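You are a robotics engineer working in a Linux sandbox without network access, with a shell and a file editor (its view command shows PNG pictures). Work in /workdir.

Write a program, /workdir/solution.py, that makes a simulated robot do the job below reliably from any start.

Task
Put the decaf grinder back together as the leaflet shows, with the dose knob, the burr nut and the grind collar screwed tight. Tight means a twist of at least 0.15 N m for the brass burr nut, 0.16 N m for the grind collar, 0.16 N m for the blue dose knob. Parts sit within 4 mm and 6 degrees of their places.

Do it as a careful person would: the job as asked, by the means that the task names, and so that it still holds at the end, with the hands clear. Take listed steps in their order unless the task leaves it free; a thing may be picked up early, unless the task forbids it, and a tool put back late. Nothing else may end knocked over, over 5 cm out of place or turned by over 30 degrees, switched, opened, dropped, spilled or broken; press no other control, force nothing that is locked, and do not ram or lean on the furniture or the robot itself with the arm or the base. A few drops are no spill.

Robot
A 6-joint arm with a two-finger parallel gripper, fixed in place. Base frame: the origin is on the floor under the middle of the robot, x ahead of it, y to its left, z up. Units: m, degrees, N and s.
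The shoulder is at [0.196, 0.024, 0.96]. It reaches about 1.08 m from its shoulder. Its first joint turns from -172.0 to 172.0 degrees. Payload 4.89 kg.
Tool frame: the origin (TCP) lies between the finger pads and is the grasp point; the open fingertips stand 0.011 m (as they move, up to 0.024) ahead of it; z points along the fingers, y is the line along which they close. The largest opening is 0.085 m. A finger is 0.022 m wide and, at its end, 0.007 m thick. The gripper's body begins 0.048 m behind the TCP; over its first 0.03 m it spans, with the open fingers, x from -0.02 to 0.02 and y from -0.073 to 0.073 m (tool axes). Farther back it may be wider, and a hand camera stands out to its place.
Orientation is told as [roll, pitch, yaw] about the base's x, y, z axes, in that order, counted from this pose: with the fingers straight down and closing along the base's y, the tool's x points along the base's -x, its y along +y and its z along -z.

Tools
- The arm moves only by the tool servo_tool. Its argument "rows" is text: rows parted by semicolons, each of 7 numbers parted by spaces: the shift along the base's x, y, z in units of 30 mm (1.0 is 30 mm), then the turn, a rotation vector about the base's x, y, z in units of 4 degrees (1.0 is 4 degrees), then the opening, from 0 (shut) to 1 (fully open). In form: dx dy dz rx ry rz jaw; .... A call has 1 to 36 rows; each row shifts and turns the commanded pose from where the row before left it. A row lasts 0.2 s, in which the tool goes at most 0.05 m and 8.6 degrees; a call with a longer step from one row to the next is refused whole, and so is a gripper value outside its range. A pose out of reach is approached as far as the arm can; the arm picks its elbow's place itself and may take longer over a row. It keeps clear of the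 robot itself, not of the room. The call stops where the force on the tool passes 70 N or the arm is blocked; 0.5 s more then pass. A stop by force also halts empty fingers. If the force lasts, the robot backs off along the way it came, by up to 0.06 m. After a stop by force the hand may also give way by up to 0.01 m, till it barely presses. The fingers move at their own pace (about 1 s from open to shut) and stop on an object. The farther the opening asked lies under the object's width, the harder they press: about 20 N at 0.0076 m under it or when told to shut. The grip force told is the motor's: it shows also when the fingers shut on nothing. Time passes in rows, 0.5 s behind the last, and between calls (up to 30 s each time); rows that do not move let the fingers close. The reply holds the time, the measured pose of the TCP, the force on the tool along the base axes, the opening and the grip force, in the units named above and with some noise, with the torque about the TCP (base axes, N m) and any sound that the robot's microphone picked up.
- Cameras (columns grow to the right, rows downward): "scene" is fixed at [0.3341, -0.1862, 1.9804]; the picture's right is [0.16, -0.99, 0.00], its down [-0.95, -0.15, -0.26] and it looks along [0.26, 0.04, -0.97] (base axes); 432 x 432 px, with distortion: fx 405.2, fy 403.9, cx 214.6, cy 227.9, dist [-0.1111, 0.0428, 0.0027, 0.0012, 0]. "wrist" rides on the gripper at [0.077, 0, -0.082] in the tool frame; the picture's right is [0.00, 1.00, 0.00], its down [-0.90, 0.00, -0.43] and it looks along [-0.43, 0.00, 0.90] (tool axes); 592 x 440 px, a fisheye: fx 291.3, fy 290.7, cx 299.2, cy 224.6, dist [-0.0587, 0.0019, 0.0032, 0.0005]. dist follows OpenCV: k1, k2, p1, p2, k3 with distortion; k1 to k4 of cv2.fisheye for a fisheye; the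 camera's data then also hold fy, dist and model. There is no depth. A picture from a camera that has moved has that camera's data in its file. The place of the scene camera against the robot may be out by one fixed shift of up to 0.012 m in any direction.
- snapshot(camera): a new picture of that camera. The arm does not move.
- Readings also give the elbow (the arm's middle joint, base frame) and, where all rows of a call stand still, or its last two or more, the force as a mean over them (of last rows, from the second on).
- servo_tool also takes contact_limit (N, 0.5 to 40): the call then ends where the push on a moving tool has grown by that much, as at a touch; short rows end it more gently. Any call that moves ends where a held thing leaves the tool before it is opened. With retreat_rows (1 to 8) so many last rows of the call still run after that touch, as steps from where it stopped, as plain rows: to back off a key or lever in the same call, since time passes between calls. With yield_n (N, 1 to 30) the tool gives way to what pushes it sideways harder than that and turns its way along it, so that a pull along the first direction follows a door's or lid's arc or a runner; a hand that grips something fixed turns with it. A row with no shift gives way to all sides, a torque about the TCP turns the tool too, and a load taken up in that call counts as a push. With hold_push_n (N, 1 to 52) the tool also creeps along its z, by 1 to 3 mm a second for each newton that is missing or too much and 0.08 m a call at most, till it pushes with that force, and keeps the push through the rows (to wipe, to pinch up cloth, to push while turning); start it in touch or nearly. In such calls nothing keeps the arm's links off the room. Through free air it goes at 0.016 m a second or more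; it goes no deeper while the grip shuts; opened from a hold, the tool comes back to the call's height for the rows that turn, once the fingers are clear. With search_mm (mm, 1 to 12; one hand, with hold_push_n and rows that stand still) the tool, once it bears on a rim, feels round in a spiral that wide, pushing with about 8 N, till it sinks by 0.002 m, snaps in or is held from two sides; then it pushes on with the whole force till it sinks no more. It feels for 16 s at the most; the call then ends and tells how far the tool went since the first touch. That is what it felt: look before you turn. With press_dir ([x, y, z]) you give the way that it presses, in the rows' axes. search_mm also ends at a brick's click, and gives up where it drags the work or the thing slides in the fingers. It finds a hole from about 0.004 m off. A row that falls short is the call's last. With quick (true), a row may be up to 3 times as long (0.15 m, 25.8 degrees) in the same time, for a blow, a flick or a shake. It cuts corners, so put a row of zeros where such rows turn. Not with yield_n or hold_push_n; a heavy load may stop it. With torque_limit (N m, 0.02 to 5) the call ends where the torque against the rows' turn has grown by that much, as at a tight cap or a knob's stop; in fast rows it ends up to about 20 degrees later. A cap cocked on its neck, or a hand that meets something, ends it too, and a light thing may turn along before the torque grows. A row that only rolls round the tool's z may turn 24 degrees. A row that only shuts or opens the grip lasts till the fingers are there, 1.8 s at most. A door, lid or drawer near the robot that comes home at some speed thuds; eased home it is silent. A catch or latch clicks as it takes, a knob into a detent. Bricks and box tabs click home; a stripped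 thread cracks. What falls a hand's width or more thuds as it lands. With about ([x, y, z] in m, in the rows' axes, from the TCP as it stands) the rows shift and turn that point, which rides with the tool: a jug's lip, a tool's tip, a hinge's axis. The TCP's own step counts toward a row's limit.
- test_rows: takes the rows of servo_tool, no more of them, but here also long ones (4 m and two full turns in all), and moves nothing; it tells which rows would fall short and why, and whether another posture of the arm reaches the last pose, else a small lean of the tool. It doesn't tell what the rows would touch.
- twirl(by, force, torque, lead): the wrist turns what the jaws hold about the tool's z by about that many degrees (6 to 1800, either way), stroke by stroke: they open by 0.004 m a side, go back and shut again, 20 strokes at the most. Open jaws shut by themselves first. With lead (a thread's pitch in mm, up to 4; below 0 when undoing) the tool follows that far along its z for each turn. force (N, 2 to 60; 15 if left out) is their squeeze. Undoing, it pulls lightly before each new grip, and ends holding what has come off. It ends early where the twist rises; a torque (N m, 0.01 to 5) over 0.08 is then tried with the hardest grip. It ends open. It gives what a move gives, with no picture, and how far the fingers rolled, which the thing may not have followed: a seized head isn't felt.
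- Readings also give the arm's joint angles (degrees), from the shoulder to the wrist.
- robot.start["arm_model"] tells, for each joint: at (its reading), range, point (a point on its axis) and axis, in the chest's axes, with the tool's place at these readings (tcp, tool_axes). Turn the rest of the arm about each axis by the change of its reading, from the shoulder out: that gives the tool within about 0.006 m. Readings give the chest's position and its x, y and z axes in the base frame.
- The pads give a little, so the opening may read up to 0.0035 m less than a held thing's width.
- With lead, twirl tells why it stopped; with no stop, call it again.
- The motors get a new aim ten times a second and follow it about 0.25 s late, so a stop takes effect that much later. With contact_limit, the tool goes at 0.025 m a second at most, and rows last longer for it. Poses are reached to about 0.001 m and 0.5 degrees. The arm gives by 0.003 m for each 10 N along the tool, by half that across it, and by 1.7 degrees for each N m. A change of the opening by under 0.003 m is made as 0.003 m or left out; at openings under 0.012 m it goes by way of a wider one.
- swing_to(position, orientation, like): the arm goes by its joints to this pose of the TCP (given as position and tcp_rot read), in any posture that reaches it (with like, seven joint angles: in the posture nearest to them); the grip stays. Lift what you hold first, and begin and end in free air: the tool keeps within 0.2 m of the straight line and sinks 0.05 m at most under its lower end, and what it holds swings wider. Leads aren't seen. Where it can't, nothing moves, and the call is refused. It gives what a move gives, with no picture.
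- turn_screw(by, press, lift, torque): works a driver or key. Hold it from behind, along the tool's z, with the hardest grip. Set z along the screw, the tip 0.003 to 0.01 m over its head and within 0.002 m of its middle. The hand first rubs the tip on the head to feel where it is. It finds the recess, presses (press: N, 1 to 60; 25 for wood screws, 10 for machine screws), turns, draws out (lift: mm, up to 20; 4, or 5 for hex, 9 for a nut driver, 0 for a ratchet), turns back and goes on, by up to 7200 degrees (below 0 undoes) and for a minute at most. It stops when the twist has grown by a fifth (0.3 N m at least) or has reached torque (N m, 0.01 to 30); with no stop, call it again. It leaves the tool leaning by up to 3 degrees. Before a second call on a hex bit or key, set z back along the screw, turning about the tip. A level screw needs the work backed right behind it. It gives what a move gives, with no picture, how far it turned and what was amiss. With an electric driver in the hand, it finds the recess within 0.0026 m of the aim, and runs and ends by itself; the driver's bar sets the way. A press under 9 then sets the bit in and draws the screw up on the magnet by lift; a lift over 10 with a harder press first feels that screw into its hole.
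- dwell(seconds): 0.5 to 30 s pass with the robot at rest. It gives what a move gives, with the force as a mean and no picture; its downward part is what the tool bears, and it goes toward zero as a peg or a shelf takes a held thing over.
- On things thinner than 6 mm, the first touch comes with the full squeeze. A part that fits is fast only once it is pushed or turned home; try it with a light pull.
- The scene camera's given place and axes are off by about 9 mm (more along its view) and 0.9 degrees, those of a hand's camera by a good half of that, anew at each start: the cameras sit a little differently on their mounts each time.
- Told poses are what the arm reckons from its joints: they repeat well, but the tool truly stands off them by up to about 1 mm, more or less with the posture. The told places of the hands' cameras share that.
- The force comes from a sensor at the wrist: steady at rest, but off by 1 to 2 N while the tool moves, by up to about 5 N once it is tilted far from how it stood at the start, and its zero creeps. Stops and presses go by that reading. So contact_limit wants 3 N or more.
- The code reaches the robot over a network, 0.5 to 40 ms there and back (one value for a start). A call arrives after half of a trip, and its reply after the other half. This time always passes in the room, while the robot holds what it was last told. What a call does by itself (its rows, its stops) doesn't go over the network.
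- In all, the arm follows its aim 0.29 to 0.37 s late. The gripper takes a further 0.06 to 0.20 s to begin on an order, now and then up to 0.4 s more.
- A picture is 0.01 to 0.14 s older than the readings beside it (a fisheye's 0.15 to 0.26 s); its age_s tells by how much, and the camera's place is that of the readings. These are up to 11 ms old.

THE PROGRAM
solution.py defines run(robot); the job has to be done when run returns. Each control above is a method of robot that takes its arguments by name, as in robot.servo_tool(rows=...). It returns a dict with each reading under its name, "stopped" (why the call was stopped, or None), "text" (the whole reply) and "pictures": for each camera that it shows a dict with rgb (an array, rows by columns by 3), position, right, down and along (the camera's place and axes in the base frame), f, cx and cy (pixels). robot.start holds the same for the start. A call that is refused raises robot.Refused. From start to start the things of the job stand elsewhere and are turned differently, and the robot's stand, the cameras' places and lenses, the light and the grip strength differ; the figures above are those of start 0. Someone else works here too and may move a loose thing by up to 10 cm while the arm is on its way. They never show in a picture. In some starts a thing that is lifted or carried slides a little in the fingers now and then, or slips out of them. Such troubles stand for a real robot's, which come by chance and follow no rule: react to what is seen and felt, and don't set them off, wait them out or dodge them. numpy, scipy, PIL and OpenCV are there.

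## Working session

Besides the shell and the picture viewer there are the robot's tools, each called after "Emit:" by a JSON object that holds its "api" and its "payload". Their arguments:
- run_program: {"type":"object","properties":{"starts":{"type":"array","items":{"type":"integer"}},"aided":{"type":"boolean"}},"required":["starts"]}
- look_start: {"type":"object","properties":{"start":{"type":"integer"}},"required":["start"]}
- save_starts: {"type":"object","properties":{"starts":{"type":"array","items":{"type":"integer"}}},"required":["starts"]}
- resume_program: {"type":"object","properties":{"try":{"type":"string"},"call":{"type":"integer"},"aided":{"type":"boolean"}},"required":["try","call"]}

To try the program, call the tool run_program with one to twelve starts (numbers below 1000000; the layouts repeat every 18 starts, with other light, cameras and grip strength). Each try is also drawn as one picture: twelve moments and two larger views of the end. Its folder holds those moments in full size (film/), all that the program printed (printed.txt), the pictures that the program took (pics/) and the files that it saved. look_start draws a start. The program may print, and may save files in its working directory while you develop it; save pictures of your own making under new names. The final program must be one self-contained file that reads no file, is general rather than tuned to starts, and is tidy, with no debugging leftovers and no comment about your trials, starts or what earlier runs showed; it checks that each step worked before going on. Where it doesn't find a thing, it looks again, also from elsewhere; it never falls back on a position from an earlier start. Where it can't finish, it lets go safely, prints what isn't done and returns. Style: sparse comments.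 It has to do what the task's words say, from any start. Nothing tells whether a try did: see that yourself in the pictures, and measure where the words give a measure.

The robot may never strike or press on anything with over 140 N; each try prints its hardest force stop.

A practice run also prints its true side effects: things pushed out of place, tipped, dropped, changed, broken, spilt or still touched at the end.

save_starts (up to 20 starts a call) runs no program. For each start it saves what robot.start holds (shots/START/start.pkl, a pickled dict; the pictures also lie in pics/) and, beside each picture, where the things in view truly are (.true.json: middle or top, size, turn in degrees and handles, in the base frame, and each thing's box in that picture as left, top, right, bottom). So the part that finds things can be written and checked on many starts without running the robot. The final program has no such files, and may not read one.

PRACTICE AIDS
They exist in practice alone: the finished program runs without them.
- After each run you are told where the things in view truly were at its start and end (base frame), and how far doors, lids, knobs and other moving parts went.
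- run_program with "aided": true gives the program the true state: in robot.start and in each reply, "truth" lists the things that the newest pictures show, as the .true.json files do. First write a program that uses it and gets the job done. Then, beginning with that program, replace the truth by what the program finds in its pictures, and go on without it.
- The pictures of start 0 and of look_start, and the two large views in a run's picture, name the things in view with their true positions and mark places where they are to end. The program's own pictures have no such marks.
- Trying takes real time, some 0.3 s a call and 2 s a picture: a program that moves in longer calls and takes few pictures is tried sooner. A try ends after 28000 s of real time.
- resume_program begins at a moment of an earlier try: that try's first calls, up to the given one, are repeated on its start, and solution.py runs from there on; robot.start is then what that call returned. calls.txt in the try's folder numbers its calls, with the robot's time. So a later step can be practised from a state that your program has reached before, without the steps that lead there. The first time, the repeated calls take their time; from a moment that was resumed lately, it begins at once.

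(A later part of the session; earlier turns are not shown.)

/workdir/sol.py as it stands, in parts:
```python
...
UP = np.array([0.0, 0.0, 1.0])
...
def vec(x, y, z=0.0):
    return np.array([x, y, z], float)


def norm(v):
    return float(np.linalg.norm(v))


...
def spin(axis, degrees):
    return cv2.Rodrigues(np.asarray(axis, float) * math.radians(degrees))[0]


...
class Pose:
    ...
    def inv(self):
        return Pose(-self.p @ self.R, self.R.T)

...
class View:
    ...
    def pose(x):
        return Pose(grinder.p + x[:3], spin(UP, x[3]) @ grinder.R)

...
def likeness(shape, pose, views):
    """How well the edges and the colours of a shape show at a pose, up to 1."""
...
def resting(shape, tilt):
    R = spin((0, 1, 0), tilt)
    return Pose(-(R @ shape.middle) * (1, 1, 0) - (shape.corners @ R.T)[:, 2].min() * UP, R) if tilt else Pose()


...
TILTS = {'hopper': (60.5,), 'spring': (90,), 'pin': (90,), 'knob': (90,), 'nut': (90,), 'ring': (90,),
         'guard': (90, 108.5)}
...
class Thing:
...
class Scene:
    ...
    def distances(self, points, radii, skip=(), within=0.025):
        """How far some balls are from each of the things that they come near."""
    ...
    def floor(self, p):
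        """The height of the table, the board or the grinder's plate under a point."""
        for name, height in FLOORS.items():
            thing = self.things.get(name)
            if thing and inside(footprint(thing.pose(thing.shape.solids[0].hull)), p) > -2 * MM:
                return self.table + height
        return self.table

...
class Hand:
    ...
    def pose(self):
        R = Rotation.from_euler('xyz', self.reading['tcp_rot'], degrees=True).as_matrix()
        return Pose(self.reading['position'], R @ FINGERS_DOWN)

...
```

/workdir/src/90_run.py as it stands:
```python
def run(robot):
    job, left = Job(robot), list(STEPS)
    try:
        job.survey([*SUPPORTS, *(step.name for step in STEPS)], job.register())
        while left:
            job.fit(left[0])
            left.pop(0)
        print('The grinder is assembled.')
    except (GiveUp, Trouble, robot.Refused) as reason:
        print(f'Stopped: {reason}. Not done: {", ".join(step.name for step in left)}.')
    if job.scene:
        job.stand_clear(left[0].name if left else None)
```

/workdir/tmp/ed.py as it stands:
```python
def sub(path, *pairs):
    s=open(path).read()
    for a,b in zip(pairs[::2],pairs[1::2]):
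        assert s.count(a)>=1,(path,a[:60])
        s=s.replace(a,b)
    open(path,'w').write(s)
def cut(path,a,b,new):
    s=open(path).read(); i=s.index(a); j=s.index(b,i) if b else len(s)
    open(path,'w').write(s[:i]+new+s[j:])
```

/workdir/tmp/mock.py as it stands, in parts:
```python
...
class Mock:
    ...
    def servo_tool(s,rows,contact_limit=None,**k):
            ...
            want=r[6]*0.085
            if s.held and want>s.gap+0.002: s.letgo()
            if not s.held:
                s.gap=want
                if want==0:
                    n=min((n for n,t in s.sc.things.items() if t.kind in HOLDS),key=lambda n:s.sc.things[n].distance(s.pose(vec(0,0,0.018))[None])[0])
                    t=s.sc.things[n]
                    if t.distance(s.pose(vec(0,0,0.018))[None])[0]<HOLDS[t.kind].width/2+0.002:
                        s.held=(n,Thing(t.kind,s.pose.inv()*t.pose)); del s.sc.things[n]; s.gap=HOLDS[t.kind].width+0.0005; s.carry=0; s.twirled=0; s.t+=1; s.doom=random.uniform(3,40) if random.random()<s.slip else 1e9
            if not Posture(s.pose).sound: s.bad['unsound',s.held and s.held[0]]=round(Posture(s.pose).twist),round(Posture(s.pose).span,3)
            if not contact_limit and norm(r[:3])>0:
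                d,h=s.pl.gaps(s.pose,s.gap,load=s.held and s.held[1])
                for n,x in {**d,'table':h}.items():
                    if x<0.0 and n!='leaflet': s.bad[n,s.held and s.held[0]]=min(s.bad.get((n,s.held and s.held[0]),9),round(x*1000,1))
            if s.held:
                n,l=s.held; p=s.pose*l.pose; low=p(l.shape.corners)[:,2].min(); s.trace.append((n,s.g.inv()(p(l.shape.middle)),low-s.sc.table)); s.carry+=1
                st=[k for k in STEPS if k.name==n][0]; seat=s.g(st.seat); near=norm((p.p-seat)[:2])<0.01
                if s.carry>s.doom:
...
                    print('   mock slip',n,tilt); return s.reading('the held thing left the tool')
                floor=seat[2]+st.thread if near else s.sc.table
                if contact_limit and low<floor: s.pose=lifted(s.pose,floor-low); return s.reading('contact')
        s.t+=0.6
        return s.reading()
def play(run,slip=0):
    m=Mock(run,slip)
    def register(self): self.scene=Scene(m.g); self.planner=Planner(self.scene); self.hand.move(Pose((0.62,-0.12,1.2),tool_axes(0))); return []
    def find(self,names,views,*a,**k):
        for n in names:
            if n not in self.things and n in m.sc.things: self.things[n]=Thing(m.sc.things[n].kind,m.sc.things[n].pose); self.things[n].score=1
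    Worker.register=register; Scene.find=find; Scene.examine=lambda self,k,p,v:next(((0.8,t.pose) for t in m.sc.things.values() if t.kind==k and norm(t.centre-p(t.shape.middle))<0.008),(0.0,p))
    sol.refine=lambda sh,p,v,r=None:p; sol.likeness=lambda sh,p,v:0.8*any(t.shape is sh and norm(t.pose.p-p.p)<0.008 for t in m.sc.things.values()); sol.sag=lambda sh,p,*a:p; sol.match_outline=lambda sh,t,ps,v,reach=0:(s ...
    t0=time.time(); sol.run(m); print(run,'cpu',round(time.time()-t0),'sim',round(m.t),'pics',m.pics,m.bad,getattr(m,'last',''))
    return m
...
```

```bash
cd /workdir
python3 - <<'E'
exec(open('tmp/ed.py').read())
cut('tmp/mock.py',"                    c=s.g(vec(-0.2","                    print('   mock slip'","""                    tilt=random.choice((0,*TILTS.get(l.kind,()))); s.held=None; s.gap=0
                    for k in range(999):
                        c=p(l.shape.middle)+vec(random.gauss(0,0.01+k*0.001),random.gauss(0,0.01+k*0.001))
                        t=Thing(l.kind,Pose((*c[:2],s.sc.floor(c)),spin(UP,random.uniform(0,360)))*resting(l.shape,tilt)); P=t.pose(t.shape.skin)+0.002*UP
                        if min(s.sc.distances(P,np.zeros(len(P)),['leaflet']).values(),default=1)>0.001 and s.g.inv()(c)[0]>-0.28: break
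                    s.sc.things[n]=t; s.last=(n,tilt,np.round(s.g.inv()(t.centre)*1000).tolist(),{k:round(float(v)*1000) for k,v in s.sc.distances(P,np.zeros(len(P)),['leaflet',n],0.05).items() if v<0.05})
""")
sub('tmp/mock.py',"Scene.examine=lambda self,k,p,v:(0.8,p)","Scene.examine=lambda self,k,p,v:next(((0.8,t.pose) for t in m.sc.things.values() if t.kind==k and norm(t.centre-p(t.shape.middle))<0.008),(0.0,p))",
"s.doom=random.uniform(0,40)","s.doom=random.uniform(3,40)","'pics',m.pics,m.bad)","'pics',m.pics,m.bad,getattr(m,'last',''))",
"sol.refine=lambda sh,p,v,r=None:p; sol.likeness=lambda *a:0.8;","sol.refine=lambda sh,p,v,r=None:p; sol.likeness=lambda sh,p,v:0.8*any(t.shape is sh and norm(t.pose.p-p.p)<0.008 for t in m.sc.things.values());",
"ps,v,reach=0:(0.9,ps[0])","ps,v,reach=0:(sol.likeness(sh,ps[0],v),ps[0])")
E
python3 tmp/mock.py 0.3 0 6 2 3 4 > tmp/o1.txt 2>&1 & python3 tmp/mock.py 0.3 9 1 5 7 8 15 > tmp/o2.txt 2>&1; wait; cat tmp/o1.txt tmp/o2.txt | grep -v "it slipped out" | tr '\n' ';' | sed 's/   mock slip//g; s/\(00[78]_[^;]*\);/\1\n/g; s/np.float64//g; s/Not done[^;]*//g'
```

```text
 star 0; star 0; sweeper 0; spring 1 90; spring 1 0; carrier 0; collar 0; collar 0;The grinder is assembled.;007_start6 cpu 34 sim 974 pics 144 {('pan', 'star'): (-6.2), ('hopper', None): (-0.7)} ('collar', 0, [14.0, 204.0, 29.0], {})
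 star 0; burr 0; burr 0; burr 0; collar 0; collar 0; hopper 60.5; hopper 60.5; hopper 60.5; guard 108.5; guard 90;The grinder is assembled.;008_start0 cpu 46 sim 1091 pics 171 {('unsound', None): (-36, 0.81)} ('guard', 90, [-10.0, -375.0, 19.0], {'hopper lid': 29})
 pan 0;Stopped: the pan cannot be gripped where it is. ;008_start2 cpu 3 sim 49 pics 15 {} ('pan', 0, [-172.0, -67.0, 31.0], {'grinder': 1, 'star': 40, 'guard': 4, 'spring 1': 8})
 star 0; knob 0; knob 90; ring 0; ring 0; spring 3 0; spring 3 0;Stopped: the spring 3 cannot be gripped where it is. ;008_start3 cpu 34 sim 713 pics 103 {} ('spring 3', 0, [-24.0, -65.0, 26.0], {'grinder': 5, 'pan': 47})
 star 0; knob 90; nut 0; spring 2 90;Stopped: the spring 2 cannot be gripped where it is. ;008_start4 cpu 16 sim 618 pics 77 {} ('spring 2', 90, [-57.0, 66.0, 23.0], {'grinder': 5, 'pan': 18})
 spring 1 90;Stopped: the spring 1 cannot be gripped where it is. ;007_start1 cpu 11 sim 541 pics 55 {} ('spring 1', 90, [-62.0, 43.0, 23.0], {'grinder': 1, 'pan': 1})
 knob 0; knob 0; ring 90; doser lid 0; nut 0; spring 2 0; pin 0;The grinder is assembled.;007_start15 cpu 28 sim 931 pics 133 {('ring', None): (-0.1)} ('pin', 0, [-100.0, 111.0, 22.0], {'grinder': 32, 'board': 32})
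 knob 0; knob 90; knob 0; nut 0; spring 3 0; collar 0; guard 0; hopper lid 0; hopper lid 0;The grinder is assembled.;008_start5 cpu 34 sim 994 pics 150 {} ('hopper lid', 0, [3.0, -139.0, 14.0], {'grinder': 8, 'stand': 32})
 sweeper 0; doser lid 0; burr 0; burr 0; spring 3 90; collar 0; collar 0; collar 0; guard 0;The grinder is assembled.;008_start7 cpu 35 sim 998 pics 151 {('pan', 'sweeper'): (-1.0)} ('guard', 0, [-47.0, -332.0, 30.0], {'hopper lid': 33})
 pan 0; knob 90;Stopped: the knob cannot be gripped where it is. ;008_start8 cpu 6 sim 137 pics 36 {} ('knob', 90, [-192.0, -31.0, 12.0], {'grinder': 13, 'pan': 11})
 star 0; sweeper 0; sweeper 0; spring 1 0; carrier 0; collar 0; pin 0; pin 0; pin 0;Stopped: the pin cannot be gripped where it is. ;008_start9 cpu 50 sim 951 pics 140 {} ('pin', 0, [8.0, -64.0, 40.0], {'grinder': 2})
```

```bash
cd /workdir && ls && wc -l src/*.py && cat build.py && cat dev/log.py
```

```text
build.py
dev
lib0.py
main_leaf.py
main_m.py
main_survey.py
main_t.py
pics
runs
shots
sol.py
solution.py
src
start0
tmp
  104 src/10_base.py
  184 src/20_shapes.py
   38 src/25_parts.py
  189 src/30_view.py
   49 src/40_grinder.py
  138 src/45_find.py
  145 src/47_scene.py
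   72 src/50_arm.py
   76 src/55_hand.py
  248 src/60_plan.py
  201 src/70_work.py
  194 src/80_job.py
   12 src/90_run.py
 1650 total
import sys, glob
parts = [open(f).read().strip('\n') for f in sorted(glob.glob('src/*.py'))] + [open(f).read().strip('\n') for f in sys.argv[1:]]
open('solution.py', 'w').write('\n\n\n'.join(parts) + '\n')
open('sol.py', 'w').write('\n\n\n'.join(open(f).read().strip('\n') for f in sorted(glob.glob('src/*.py'))) + '\n')
import pickle, time, os, traceback
LOG = []
def r1(x, k=1000): return np.round(np.array(x) * k, 1).tolist()
class Spy:
    def __init__(s, robot, calls=0):
        s.r, s.start, s.Refused, s.calls, s.truth, s.time, s.loud = robot, robot.start, robot.Refused, calls, None, 0, False
    def __getattr__(s, name):
        def call(**k):
            r = getattr(s.r, name)(**k); s.calls += 1
            s.time = r.get('time_s', s.time)
            if name == 'snapshot':
                s.truth = r.get('truth'); s.picture = {k: v for k, v in r['pictures']['wrist'].items() if k != 'rgb'}
            else:
                known = ('time_s', 'position', 'tcp_rot', 'ft_force', 'ft_torque', 'finger_gap', 'gripper_force', 'joint angles', 'elbow', 'chest position', 'chest axes', 'mean force', "joints allow a turn about the tool's z of")
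                extra = [l[:170] for l in r['text'].split('\n') if l.split(':')[0] not in known and l != r['stopped']]
                LOG.append(dict(what='call', call=s.calls, name=name, args={a: b for a, b in k.items() if a != 'rows'}, rows=k.get('rows', '').count(';') + 1, extra=extra, reading={a: b for a, b in r.items() if a not in ('truth', 'pictures', 'text')}))
            return r
        return call
_look = Hand.look
def look(self):
    v = _look(self); s = self.robot
    LOG.append(dict(what='view', call=s.calls, time=s.time, picture=s.picture, tool=(v.tool.p, v.tool.R), gap=v.gap, truth=s.truth)); v.call = s.calls
    return v
Hand.look = look
def note(self, *words, **values):
    s = self.hand.robot
    LOG.append(dict(what='note', call=s.calls, time=s.time, words=words, values={k: (v.p, v.R) if isinstance(v, Pose) else v for k, v in values.items()}))
Job.note = note
def freeze(job):
    return dict(mount=(job.hand.mount.p, job.hand.mount.R), cam=(job.hand.from_camera.p, job.hand.from_camera.R), jaw=job.hand.jaw, things={n: (t.kind, t.pose.p, t.pose.R, t.loose) for n, t in job.scene.things.items()})
def thaw(robot, state):
    job = Job.__new__(Job); h = job.hand = Hand.__new__(Hand)
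    h.robot, h.reading, h.jaw, h.mount, h.from_camera = robot, robot.start, state['jaw'], Pose(*state['mount']), Pose(*state['cam'])
    job.scene = Scene(Pose(*state['things']['grinder'][1:3])); job.planner = Planner(job.scene); job.load = None
    job.scene.things = {n: Thing(k, Pose(p, R), l) for n, (k, p, R, l) in state['things'].items()}
    return job
def checkpoint(job, name):
    s = job.hand.robot
    job.hand.send([STILL])
    LOG.append(dict(what='state', call=s.calls, time=s.time, name=name, state=freeze(job), position=job.hand.reading['position']))
    pickle.dump(LOG, open('log.pkl', 'wb'))
def resumed(robot):
    import glob
    if robot.start['time_s'] < 1: return None
    for f in sorted(glob.glob('../*/log.pkl'), reverse=True):
        if int(f[3:6]) < 9: break
        try: L = pickle.load(open(f, 'rb'))
        except Exception: continue
        for e in L:
            if e['what'] == 'state' and abs(e['time'] - robot.start['time_s']) < 3 and norm(np.array(e['position']) - robot.start['position']) < 0.002:
                LOG.append(dict(e)); return e
    raise RuntimeError('no state')
```

```bash
cd /workdir && cat src/70_work.py src/80_job.py src/90_run.py
```

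```text
TABLE_GUESS = 0.74
CARRY_STEP = 0.024


class Worker:
    """Finds loose things, picks them up and sets them down."""

    def __init__(self, robot):
        self.hand = Hand(robot)
        self.scene = self.planner = self.load = None
        self.grip_gap = 0.0

    def note(self, *words, **values):
        pass

    def look(self):
        view = self.hand.look()
        view.find_white(self.scene.tabletop)
        return view

    def travel(self, goal):
        route = self.planner.route(self.hand.pose, goal, self.hand.span, self.load)
        stopped = self.hand.move(*route, step=CARRY_STEP if self.load else 0.048)
        self.check_grip()
        if stopped or norm(self.hand.pose.p - goal.p) > 8 * MM:
            raise Trouble('the hand did not get where it was sent')

    def register(self):
        """Finds the grinder, and with it the camera's error on its mount; returns the pictures taken."""
        for y, yaw in ((-0.12, 0), (-0.4, -30), (0.15, 10), (-0.25, 20)):
            self.hand.move(Pose((0.62, y, 1.2), tool_axes(yaw)))
            views = [self.hand.look()]
            grinder = find_grinder(views[0], TABLE_GUESS)
            if grinder is None:
                continue
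            for x, z, turn, lean in ((-60, 300, 90, 0), (-60, 300, 0, 0), (-60, 300, -90, 0), (-130, 260, 0, 20)):
                self.hand.move(within_reach(grinder * Pose(vec(x, 0, z) * MM, tool_axes(turn, lean))))
                views.append(self.hand.look())
            grinder, mount, share = calibrate(views, grinder)
            if share > 0.5:
                self.hand.mount, self.scene = mount, Scene(grinder)
                self.planner = Planner(self.scene)
                for view in views:
                    view.camera = view.told * mount
                    view.find_white(self.scene.tabletop)
                return views[1:]
        raise GiveUp('the grinder was not found')

    def views_from(self, spots, height):
        """Pictures from above some spots, given in the grinder's frame."""
        views = []
        for x, y in spots:
            poses = (within_reach(self.scene.frame * Pose((x, y, z), tool_axes(0))) for z in np.arange(height, 0.5, 0.04))
            pose = next((k for k in poses if self.planner.clear([k], self.hand.span, None, 20 * MM)), None)
            if pose:
                self.travel(pose)
                views.append(self.look())
        return views

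    def survey(self, names, views=(), shift=0.0, plate=False):
        spots = [(x + shift, y - shift) for x, y in ((-0.17, 0.13), (-0.17, 0.38), (0.05, 0.38), (0.05, 0.13),
                                                     (0.05, -0.13), (0.05, -0.38), (-0.17, -0.38), (-0.17, -0.13))]
        self.scene.find(names, [*views, *self.views_from(spots, 0.28)], plate=plate)

    def search(self, names, near):
        """Looks for things again: around where they were, then all over the table."""
        for name in names:
            self.scene.things.pop(name, None)
        x, y, _ = self.scene.frame.inv()(near)
        views = self.views_from([(x + dx, y + dy) for dx, dy in ((-0.03, -0.09), (0.11, 0), (-0.03, 0.09))], 0.22)
        for plate in (False, True):
            self.scene.find(names, views, np.clip((x - 0.2, x + 0.2), *TABLE_X), np.clip((y - 0.2, y + 0.2), *TABLE_Y), plate)
        for shift, plate in ((0.0, False), (-0.04, True)):
            if any(name not in self.scene.things for name in names):
                self.survey(names, views, shift, plate)
        self.note('search', names, found={n: (self.scene.things[n].score, self.scene.things[n].pose.p, self.scene.things[n].pose.tilt) for n in names if n in self.scene.things})

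    def sight(self, name, views):
        """Updates a loose thing's pose from pictures; false if the newest doesn't show it there."""
        thing = self.scene.things[name]
        for view in views:
            self.scene.unmask(view, name)
        score, pose = self.scene.examine(thing.kind, thing.pose, views if thing.kind == 'spring' else views[-1:])
        self.note('sight', name, score=score, pose=pose, old=thing.pose)
        if score < 0.3:
            return False
        thing.pose = pose
        return True

    def strays(self, name, view):
        """The neighbours of a thing that the picture doesn't show where they were."""
        centre, gone = self.scene.things[name].centre, []
        for other, thing in self.scene.things.items():
            if thing.loose and other != name and other not in SUPPORTS and norm(thing.centre - centre) < 0.24:
                self.scene.unmask(view, other)
                if view.shows(thinned(thing.corners, 100)).mean() > 0.7 and unit(view.camera.p - thing.centre)[2] > 0.7:
                    score = self.scene.examine(thing.kind, thing.pose, [view])[0]
                    self.note('stray', other, score=score)
                    if score < 0.2:
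                        gone.append(other)
        return gone

    def inspect(self, name):
        """Looks at a thing and its neighbours from above, and searches for those that have been moved."""
        searched = []
        for _ in range(4):
            if name not in self.scene.things:
                self.search([name], self.hand.pose.p)
            if name not in self.scene.things:
                raise GiveUp(f'the {name} was not found')
            thing = self.scene.things[name]
            self.travel(self.planner.vantage(thing, self.hand.span))
            view = self.look()
            gone = [other for other in self.strays(name, view) if other not in searched]
            gone += [] if self.sight(name, [view]) else [name]
            if not gone:
                return view
            self.search(gone, thing.centre)
            searched += gone
        raise Trouble('it does not stay put')

    def pick(self, name, grip, view):
        """Closes the fingers on a thing, after a last look from just above it."""
        thing, hand = self.scene.things[name], self.hand
        hold, planned = HOLDS[thing.kind], thing.pose
        rise = thing.corners[:, 2].max() + 18 * MM - grip(vec(0, 0, tip_reach(hold.width)))[2]
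        distance = rise / -grip.axis[2]
        hand.jaw = hold.wide / FULL_GAP
        self.travel(within_reach(backed(grip, distance)))
        if (not self.sight(name, [view, self.look()]) or norm(thing.pose(hold.anchor) - planned(hold.anchor)) > 6 * MM
                or abs(thing.pose.axis @ planned.axis) < 0.9):
            raise Trouble('it is not where it was')
        grip = thing.pose * planned.inv() * grip
        hand.settle(backed(grip, distance), vec(0, 0, 0.02), tolerance=0.7 * MM)
        if hand.shift(grip.axis * ((grip.p - hand.pose.p) @ grip.axis), step=5 * MM, rest=1, contact_limit=5):
            if norm(hand.pose.p - grip.p) > 4 * MM:
                raise Trouble('the fingers met something on their way')
            hand.shift(-1 * MM * grip.axis)
        hand.set_gap(0)
        if abs(hand.gap - hold.width) > min(4 * MM, hold.width / 2):
            raise Trouble('the fingers missed it')
        view = self.look()
        self.scene.unmask(view, name)
        expected = thing.pose.moved(grip.R[:, 1] * ((view.tool.p - grip.p) @ grip.R[:, 1]))
        pose = expected if thing.kind == 'spring' else refine(thing.shape, expected, [view], (4, 3, 2, 1.5))
        self.note('gripped', name, pose=pose, old=expected, tool=view.tool)
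        self.load, self.grip_gap = Thing(thing.kind, view.tool.inv() * pose), hand.gap
        del self.scene.things[name]

    @property
    def held(self):
        """Where the load is."""
        return self.hand.pose * self.load.pose

    @property
    def gripping(self):
        return bool(self.load) and self.hand.gap > self.grip_gap - 2.5 * MM

    def holding_at(self, pose):
        """The tool's pose that puts the load at a pose."""
        return pose * self.load.pose.inv()

    def check_grip(self):
        if self.load and not self.gripping:
            raise Trouble('it slipped out of the fingers')

    def check_load(self):
        """Looks whether the load has slid in the fingers."""
        if self.load.kind != 'spring':
            view = self.look()
            pivot = view.tool(vec(0, 0, tip_reach(self.grip_gap) - 7 * MM))
            pose = sag(self.load.shape, view.tool * self.load.pose, view, pivot, view.tool.R[:, 1])
            self.note('hover', self.load.kind, pose=pose, old=view.tool * self.load.pose)
            self.load.pose = view.tool.inv() * pose

    def lower(self, goal):
        """Lowers the load until it touches, at most to a little under a pose."""
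        self.hand.shift((goal.p[2] - self.held.p[2] - 5 * MM) * UP, step=5 * MM, contact_limit=4)
        self.check_grip()

    def set_down(self, name, path):
        self.travel(self.holding_at(path[0]))
        self.check_load()
        self.hand.settle(self.holding_at(path[0]), self.load.pose.p, tolerance=1 * MM)
        self.lower(path[-1])
        self.release(name, path[-1], loose=True)

    def put_aside(self, name):
        for paths in self.planner.detours(name, Thing(self.load.kind, self.held)):
            path = self.planner.best_path(name, self.load, self.hand.pose, paths)[1]
            if path:
                return self.set_down(name, path)
        raise GiveUp(f'there is no room to put the {name} down')

    def release(self, name, pose, loose):
        self.scene.things[name], self.load = Thing(self.load.kind, pose, loose), None
        self.withdraw(HOLDS[kind_of(name)].free)

    def withdraw(self, gap):
        self.hand.set_gap(gap)
        self.hand.move(within_reach(backed(self.hand.pose, 0.05)), step=0.02)
class Step:
    """A step of the leaflet, in mm: the part, its seat and yaw in the grinder's frame, how far above the seat it meets
    its guide, how far above it may be let go, the part that it is centred on, and the turns and pitch of its thread."""

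    def __init__(self, name, seat, entry, yaw=0.0, slack=3.0, on=None, turns=0, pitch=0.0):
        self.name, self.kind, self.on = name, kind_of(name), on
        self.seat, self.entry, self.yaw, self.slack = vec(*seat) * MM, entry * MM, yaw, slack * MM
        self.turns, self.pitch, self.thread = turns, pitch, turns * pitch * MM


STEPS = [
    Step('pan', (-120, 0, 18), 4, slack=5),
    Step('star', (-120, 0, 95), 52, yaw=90),
    Step('sweeper', (-120, 0, 121), 26, yaw=90),
    Step('knob', (-120, 0, 137), 10, turns=6, pitch=1.25),
    Step('ring', (-120, 0, 95), 56),
    Step('doser lid', (-120, 0, 151.3), 5, on='ring'),
    Step('burr', (0, 0, 170.3), 37),
    Step('nut', (0, 0, 196), 11, turns=6, pitch=1.25),
    *[Step(f'spring {k + 1}', (*post[:2] / MM, 187.5), 23, slack=9) for k, post in enumerate(POSTS)],
    Step('carrier', (0, 0, 183.5), 27),
    Step('collar', (0, 0, 178), 60, turns=3, pitch=2.2),
    Step('pin', (0, -69, 150), 22),
    Step('hopper', (0, 0, 224), 13),
    Step('guard', (0, 0, 239), 86, slack=25, on='hopper'),
    Step('hopper lid', (0, 0, 318.5), 5, on='hopper'),
]
HOVER = 14 * MM
TIGHT = 0.24
ATTEMPTS = 8


class Job(Worker):
    """Works through the leaflet."""

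    def seat(self, step, yaw=0.0):
        seat = self.scene.frame * Pose(step.seat, spin(UP, step.yaw + yaw))
        return Pose((*self.scene.things[step.on].pose.p[:2], seat.p[2]), seat.R) if step.on else seat

    def paths(self, step):
        """The ways, each with its cost, by which a part may come to its seat."""
        if step.kind == 'pan':
            seat = self.seat(step)
            over = lifted(seat, 12 * MM)
            entries = [(abs(a) / 30, over.moved(seat.R @ toward(a + 180) * 0.11)) for a in range(-90, 91, 30)]
            return [(cost, [lifted(entry, 0.02), entry, over, seat]) for cost, entry in entries]
        seats = [self.seat(step, yaw) for yaw in range(0, 360, PERIODS.get(step.kind, 15))]
        return [(drop / 2, [lifted(seat, step.entry + HOVER), lifted(seat, drop * MM + step.thread)])
                for seat in seats for drop in ((0, 4, 8) if step.kind == 'spring' else (0,))]

    def fetch(self, step):
        """Takes up a part so that it can go to its seat, by way of a roomier spot if need be; returns the path."""
        for _ in range(4):
            view = self.inspect(step.name)
            thing = self.scene.things[step.name]
            choice = self.planner.choose(step.name, self.paths(step), self.hand.pose, square=bool(step.turns))
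            if choice:
                self.pick(step.name, choice[0], view)
                return choice[1]
            detours = self.planner.detours(step.name, thing)
            choice = next(filter(None, (self.planner.choose(step.name, k, self.hand.pose) for k in detours)), None)
            if not choice:
                break
            self.pick(step.name, choice[0], view)
            self.set_down(step.name, choice[1])
        raise GiveUp(f'the {step.name} cannot be gripped where it is')

    def insert(self, step, path):
        """Takes the load along its path and down onto its seat or thread, feeling for the way in where it stands proud."""
        hand, goal = self.hand, path[-1]

        def height():
            return self.held.p[2] - goal.p[2]

        if not self.over_seat(step, self.held):
            self.travel(self.holding_at(path[0]))
            self.check_load()
            hand.move(*map(self.holding_at, path[1:-1] or path[:1]), step=0.02, rest=1)
        for reach in (4, 7):
            hand.settle(self.holding_at(path[-2]), self.load.pose.p, tolerance=(0.6 if self.load.shape.radius > 0.05 else 0.35) * MM)
            self.lower(goal)
            self.note('lowered', step.name, height=height(), pose=self.held)
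            if height() > (1.5 if step.turns else 2.5) * MM and step.kind != 'pan':
                hand.send([STILL] * 2, hold_push_n=8, search_mm=reach, press_dir=[0, 0, -1])
                self.check_grip()
                self.note('searched', step.name, height=height(), pose=self.held)
            if height() < step.slack:
                return
            hand.shift((path[-2].p[2] - self.held.p[2]) * UP, step=0.01, rest=3)
            self.check_grip()
            self.check_load()
        hand.move(*map(self.holding_at, path[-2::-1]), step=0.02)
        raise Trouble('it does not go down on its seat')

    def over_seat(self, step, pose):
        offset = pose.p - self.seat(step).p
        return norm(offset[:2]) < 15 * MM and offset[2] > -8 * MM

    def screw(self, step):
        """Screws the load down until the twist has risen to TIGHT; undoes it if that comes too soon."""
        hand, due, turned = self.hand, step.turns * 360, 0.0
        for force in (20, 20, 30, 40):
            ahead = max(due - turned, 0)
            rolled, why = hand.twirl(by=min(ahead + 400, 1800), force=force, torque=TIGHT, lead=step.pitch if ahead else 0.1)
            turned += abs(rolled)
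            self.note('twirled', step.name, rolled=rolled, why=why, pose=self.held)
            if 'rose to the torque' in why and turned > due - 400:
                return
        if turned < due - 400:
            hand.twirl(by=-min(turned + 540, 1800), force=40, lead=-step.pitch)
        hand.set_gap(0)
        if hand.shift((step.entry + HOVER) * UP, step=2 * MM, contact_limit=10) and self.gripping:
            self.release(step.name, self.seat(step), loose=False)
            raise GiveUp(f'the {step.name} is on its thread but not surely tight')
        raise Trouble('it does not take on its thread')

    def seen_at(self, step, seat):
        """The part's pose if a new picture shows it at about its seat."""
        shape, view = SHAPES[step.kind], self.look()
        if step.kind == 'spring':
            score, pose = match_outline(shape, 'coil', [seat], [view], reach=3 * MM)
            self.note('seen', step.name, score=score, pose=pose, old=seat)
            return seat if score > 0.62 else None
        pose = refine(shape, seat, [view])
        score = likeness(shape, pose, [view])
        self.note('seen', step.name, score=score, pose=pose, old=seat)
        return pose if score > 0.3 else None

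    def confirm(self, step, seat):
        """Looks whether a part that was felt to be home has stayed there."""
        def home(pose):
            turn = wrap(pose.yaw - seat.yaw) if step.kind in PERIODS else 0
            return norm(pose.p - seat.p) < 3 * MM and abs(turn) < 4.5

        placed = self.scene.things[step.name]
        pose = self.seen_at(step, seat)
        if not (pose and home(pose)):
            self.travel(self.planner.vantage(placed, self.hand.span))
            pose = self.seen_at(step, seat) or pose
        if pose is None:
            self.search([step.name], seat.p)
            if self.scene.things.setdefault(step.name, placed).loose:
                raise Trouble('it has not stayed on its seat')
        elif home(pose):
            placed.pose = pose
        elif not step.turns:
            self.scene.things[step.name] = Thing(step.kind, pose)
            raise Trouble('it sits off its place')

    def recover(self, step):
        """Frees the hand after trouble, and finds a part that was lost."""
        if self.gripping:
            return self.put_aside(step.name)
        lost, self.load = self.load and self.held, None
        self.withdraw(HOLDS[step.kind].free if lost else HOLDS[step.kind].wide)
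        if lost and self.over_seat(step, lost):
            seat = Pose(lifted(self.seat(step), step.thread).p, spin(UP, lost.yaw))
            pose = self.seen_at(step, seat)
            if pose:
                self.scene.things[step.name] = Thing(step.kind, pose)
                return None
        if lost:
            self.search([step.name], lost.p)

    def fit(self, step):
        """Does a step, starting it anew where it goes wrong."""
        troubled = False
        for _ in range(ATTEMPTS):
            try:
                if troubled:
                    self.recover(step)
                path = self.fetch(step)
                self.insert(step, path)
                if step.turns:
                    self.screw(step)
                seat = Pose(self.seat(step).p, path[-1].R)
                self.release(step.name, seat, loose=False)
                return self.confirm(step, seat)
            except (Trouble, self.hand.robot.Refused) as trouble:
                print(f'{step.name}: {trouble}')
                troubled = True
        raise GiveUp(f'the {step.name} could not be fitted')

    def stand_clear(self, name):
        """Puts down what the hand still holds and takes the hand away from the grinder."""
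        with contextlib.suppress(Trouble, GiveUp):
            if self.gripping:
                self.put_aside(name)
        if self.gripping:
            self.hand.shift(-0.3 * UP, step=5 * MM, contact_limit=4)
            self.release(name, self.held, loose=True)
        self.load = None
        with contextlib.suppress(Trouble):
            self.travel(within_reach(self.scene.frame * Pose((-0.2, -0.15, 0.42), tool_axes(0))))
def run(robot):
    job, left = Job(robot), list(STEPS)
    try:
        job.survey([*SUPPORTS, *(step.name for step in STEPS)], job.register())
        while left:
            job.fit(left[0])
            left.pop(0)
        print('The grinder is assembled.')
    except (GiveUp, Trouble, robot.Refused) as reason:
        print(f'Stopped: {reason}. Not done: {", ".join(step.name for step in left)}.')
    if job.scene:
        job.stand_clear(left[0].name if left else None)
```

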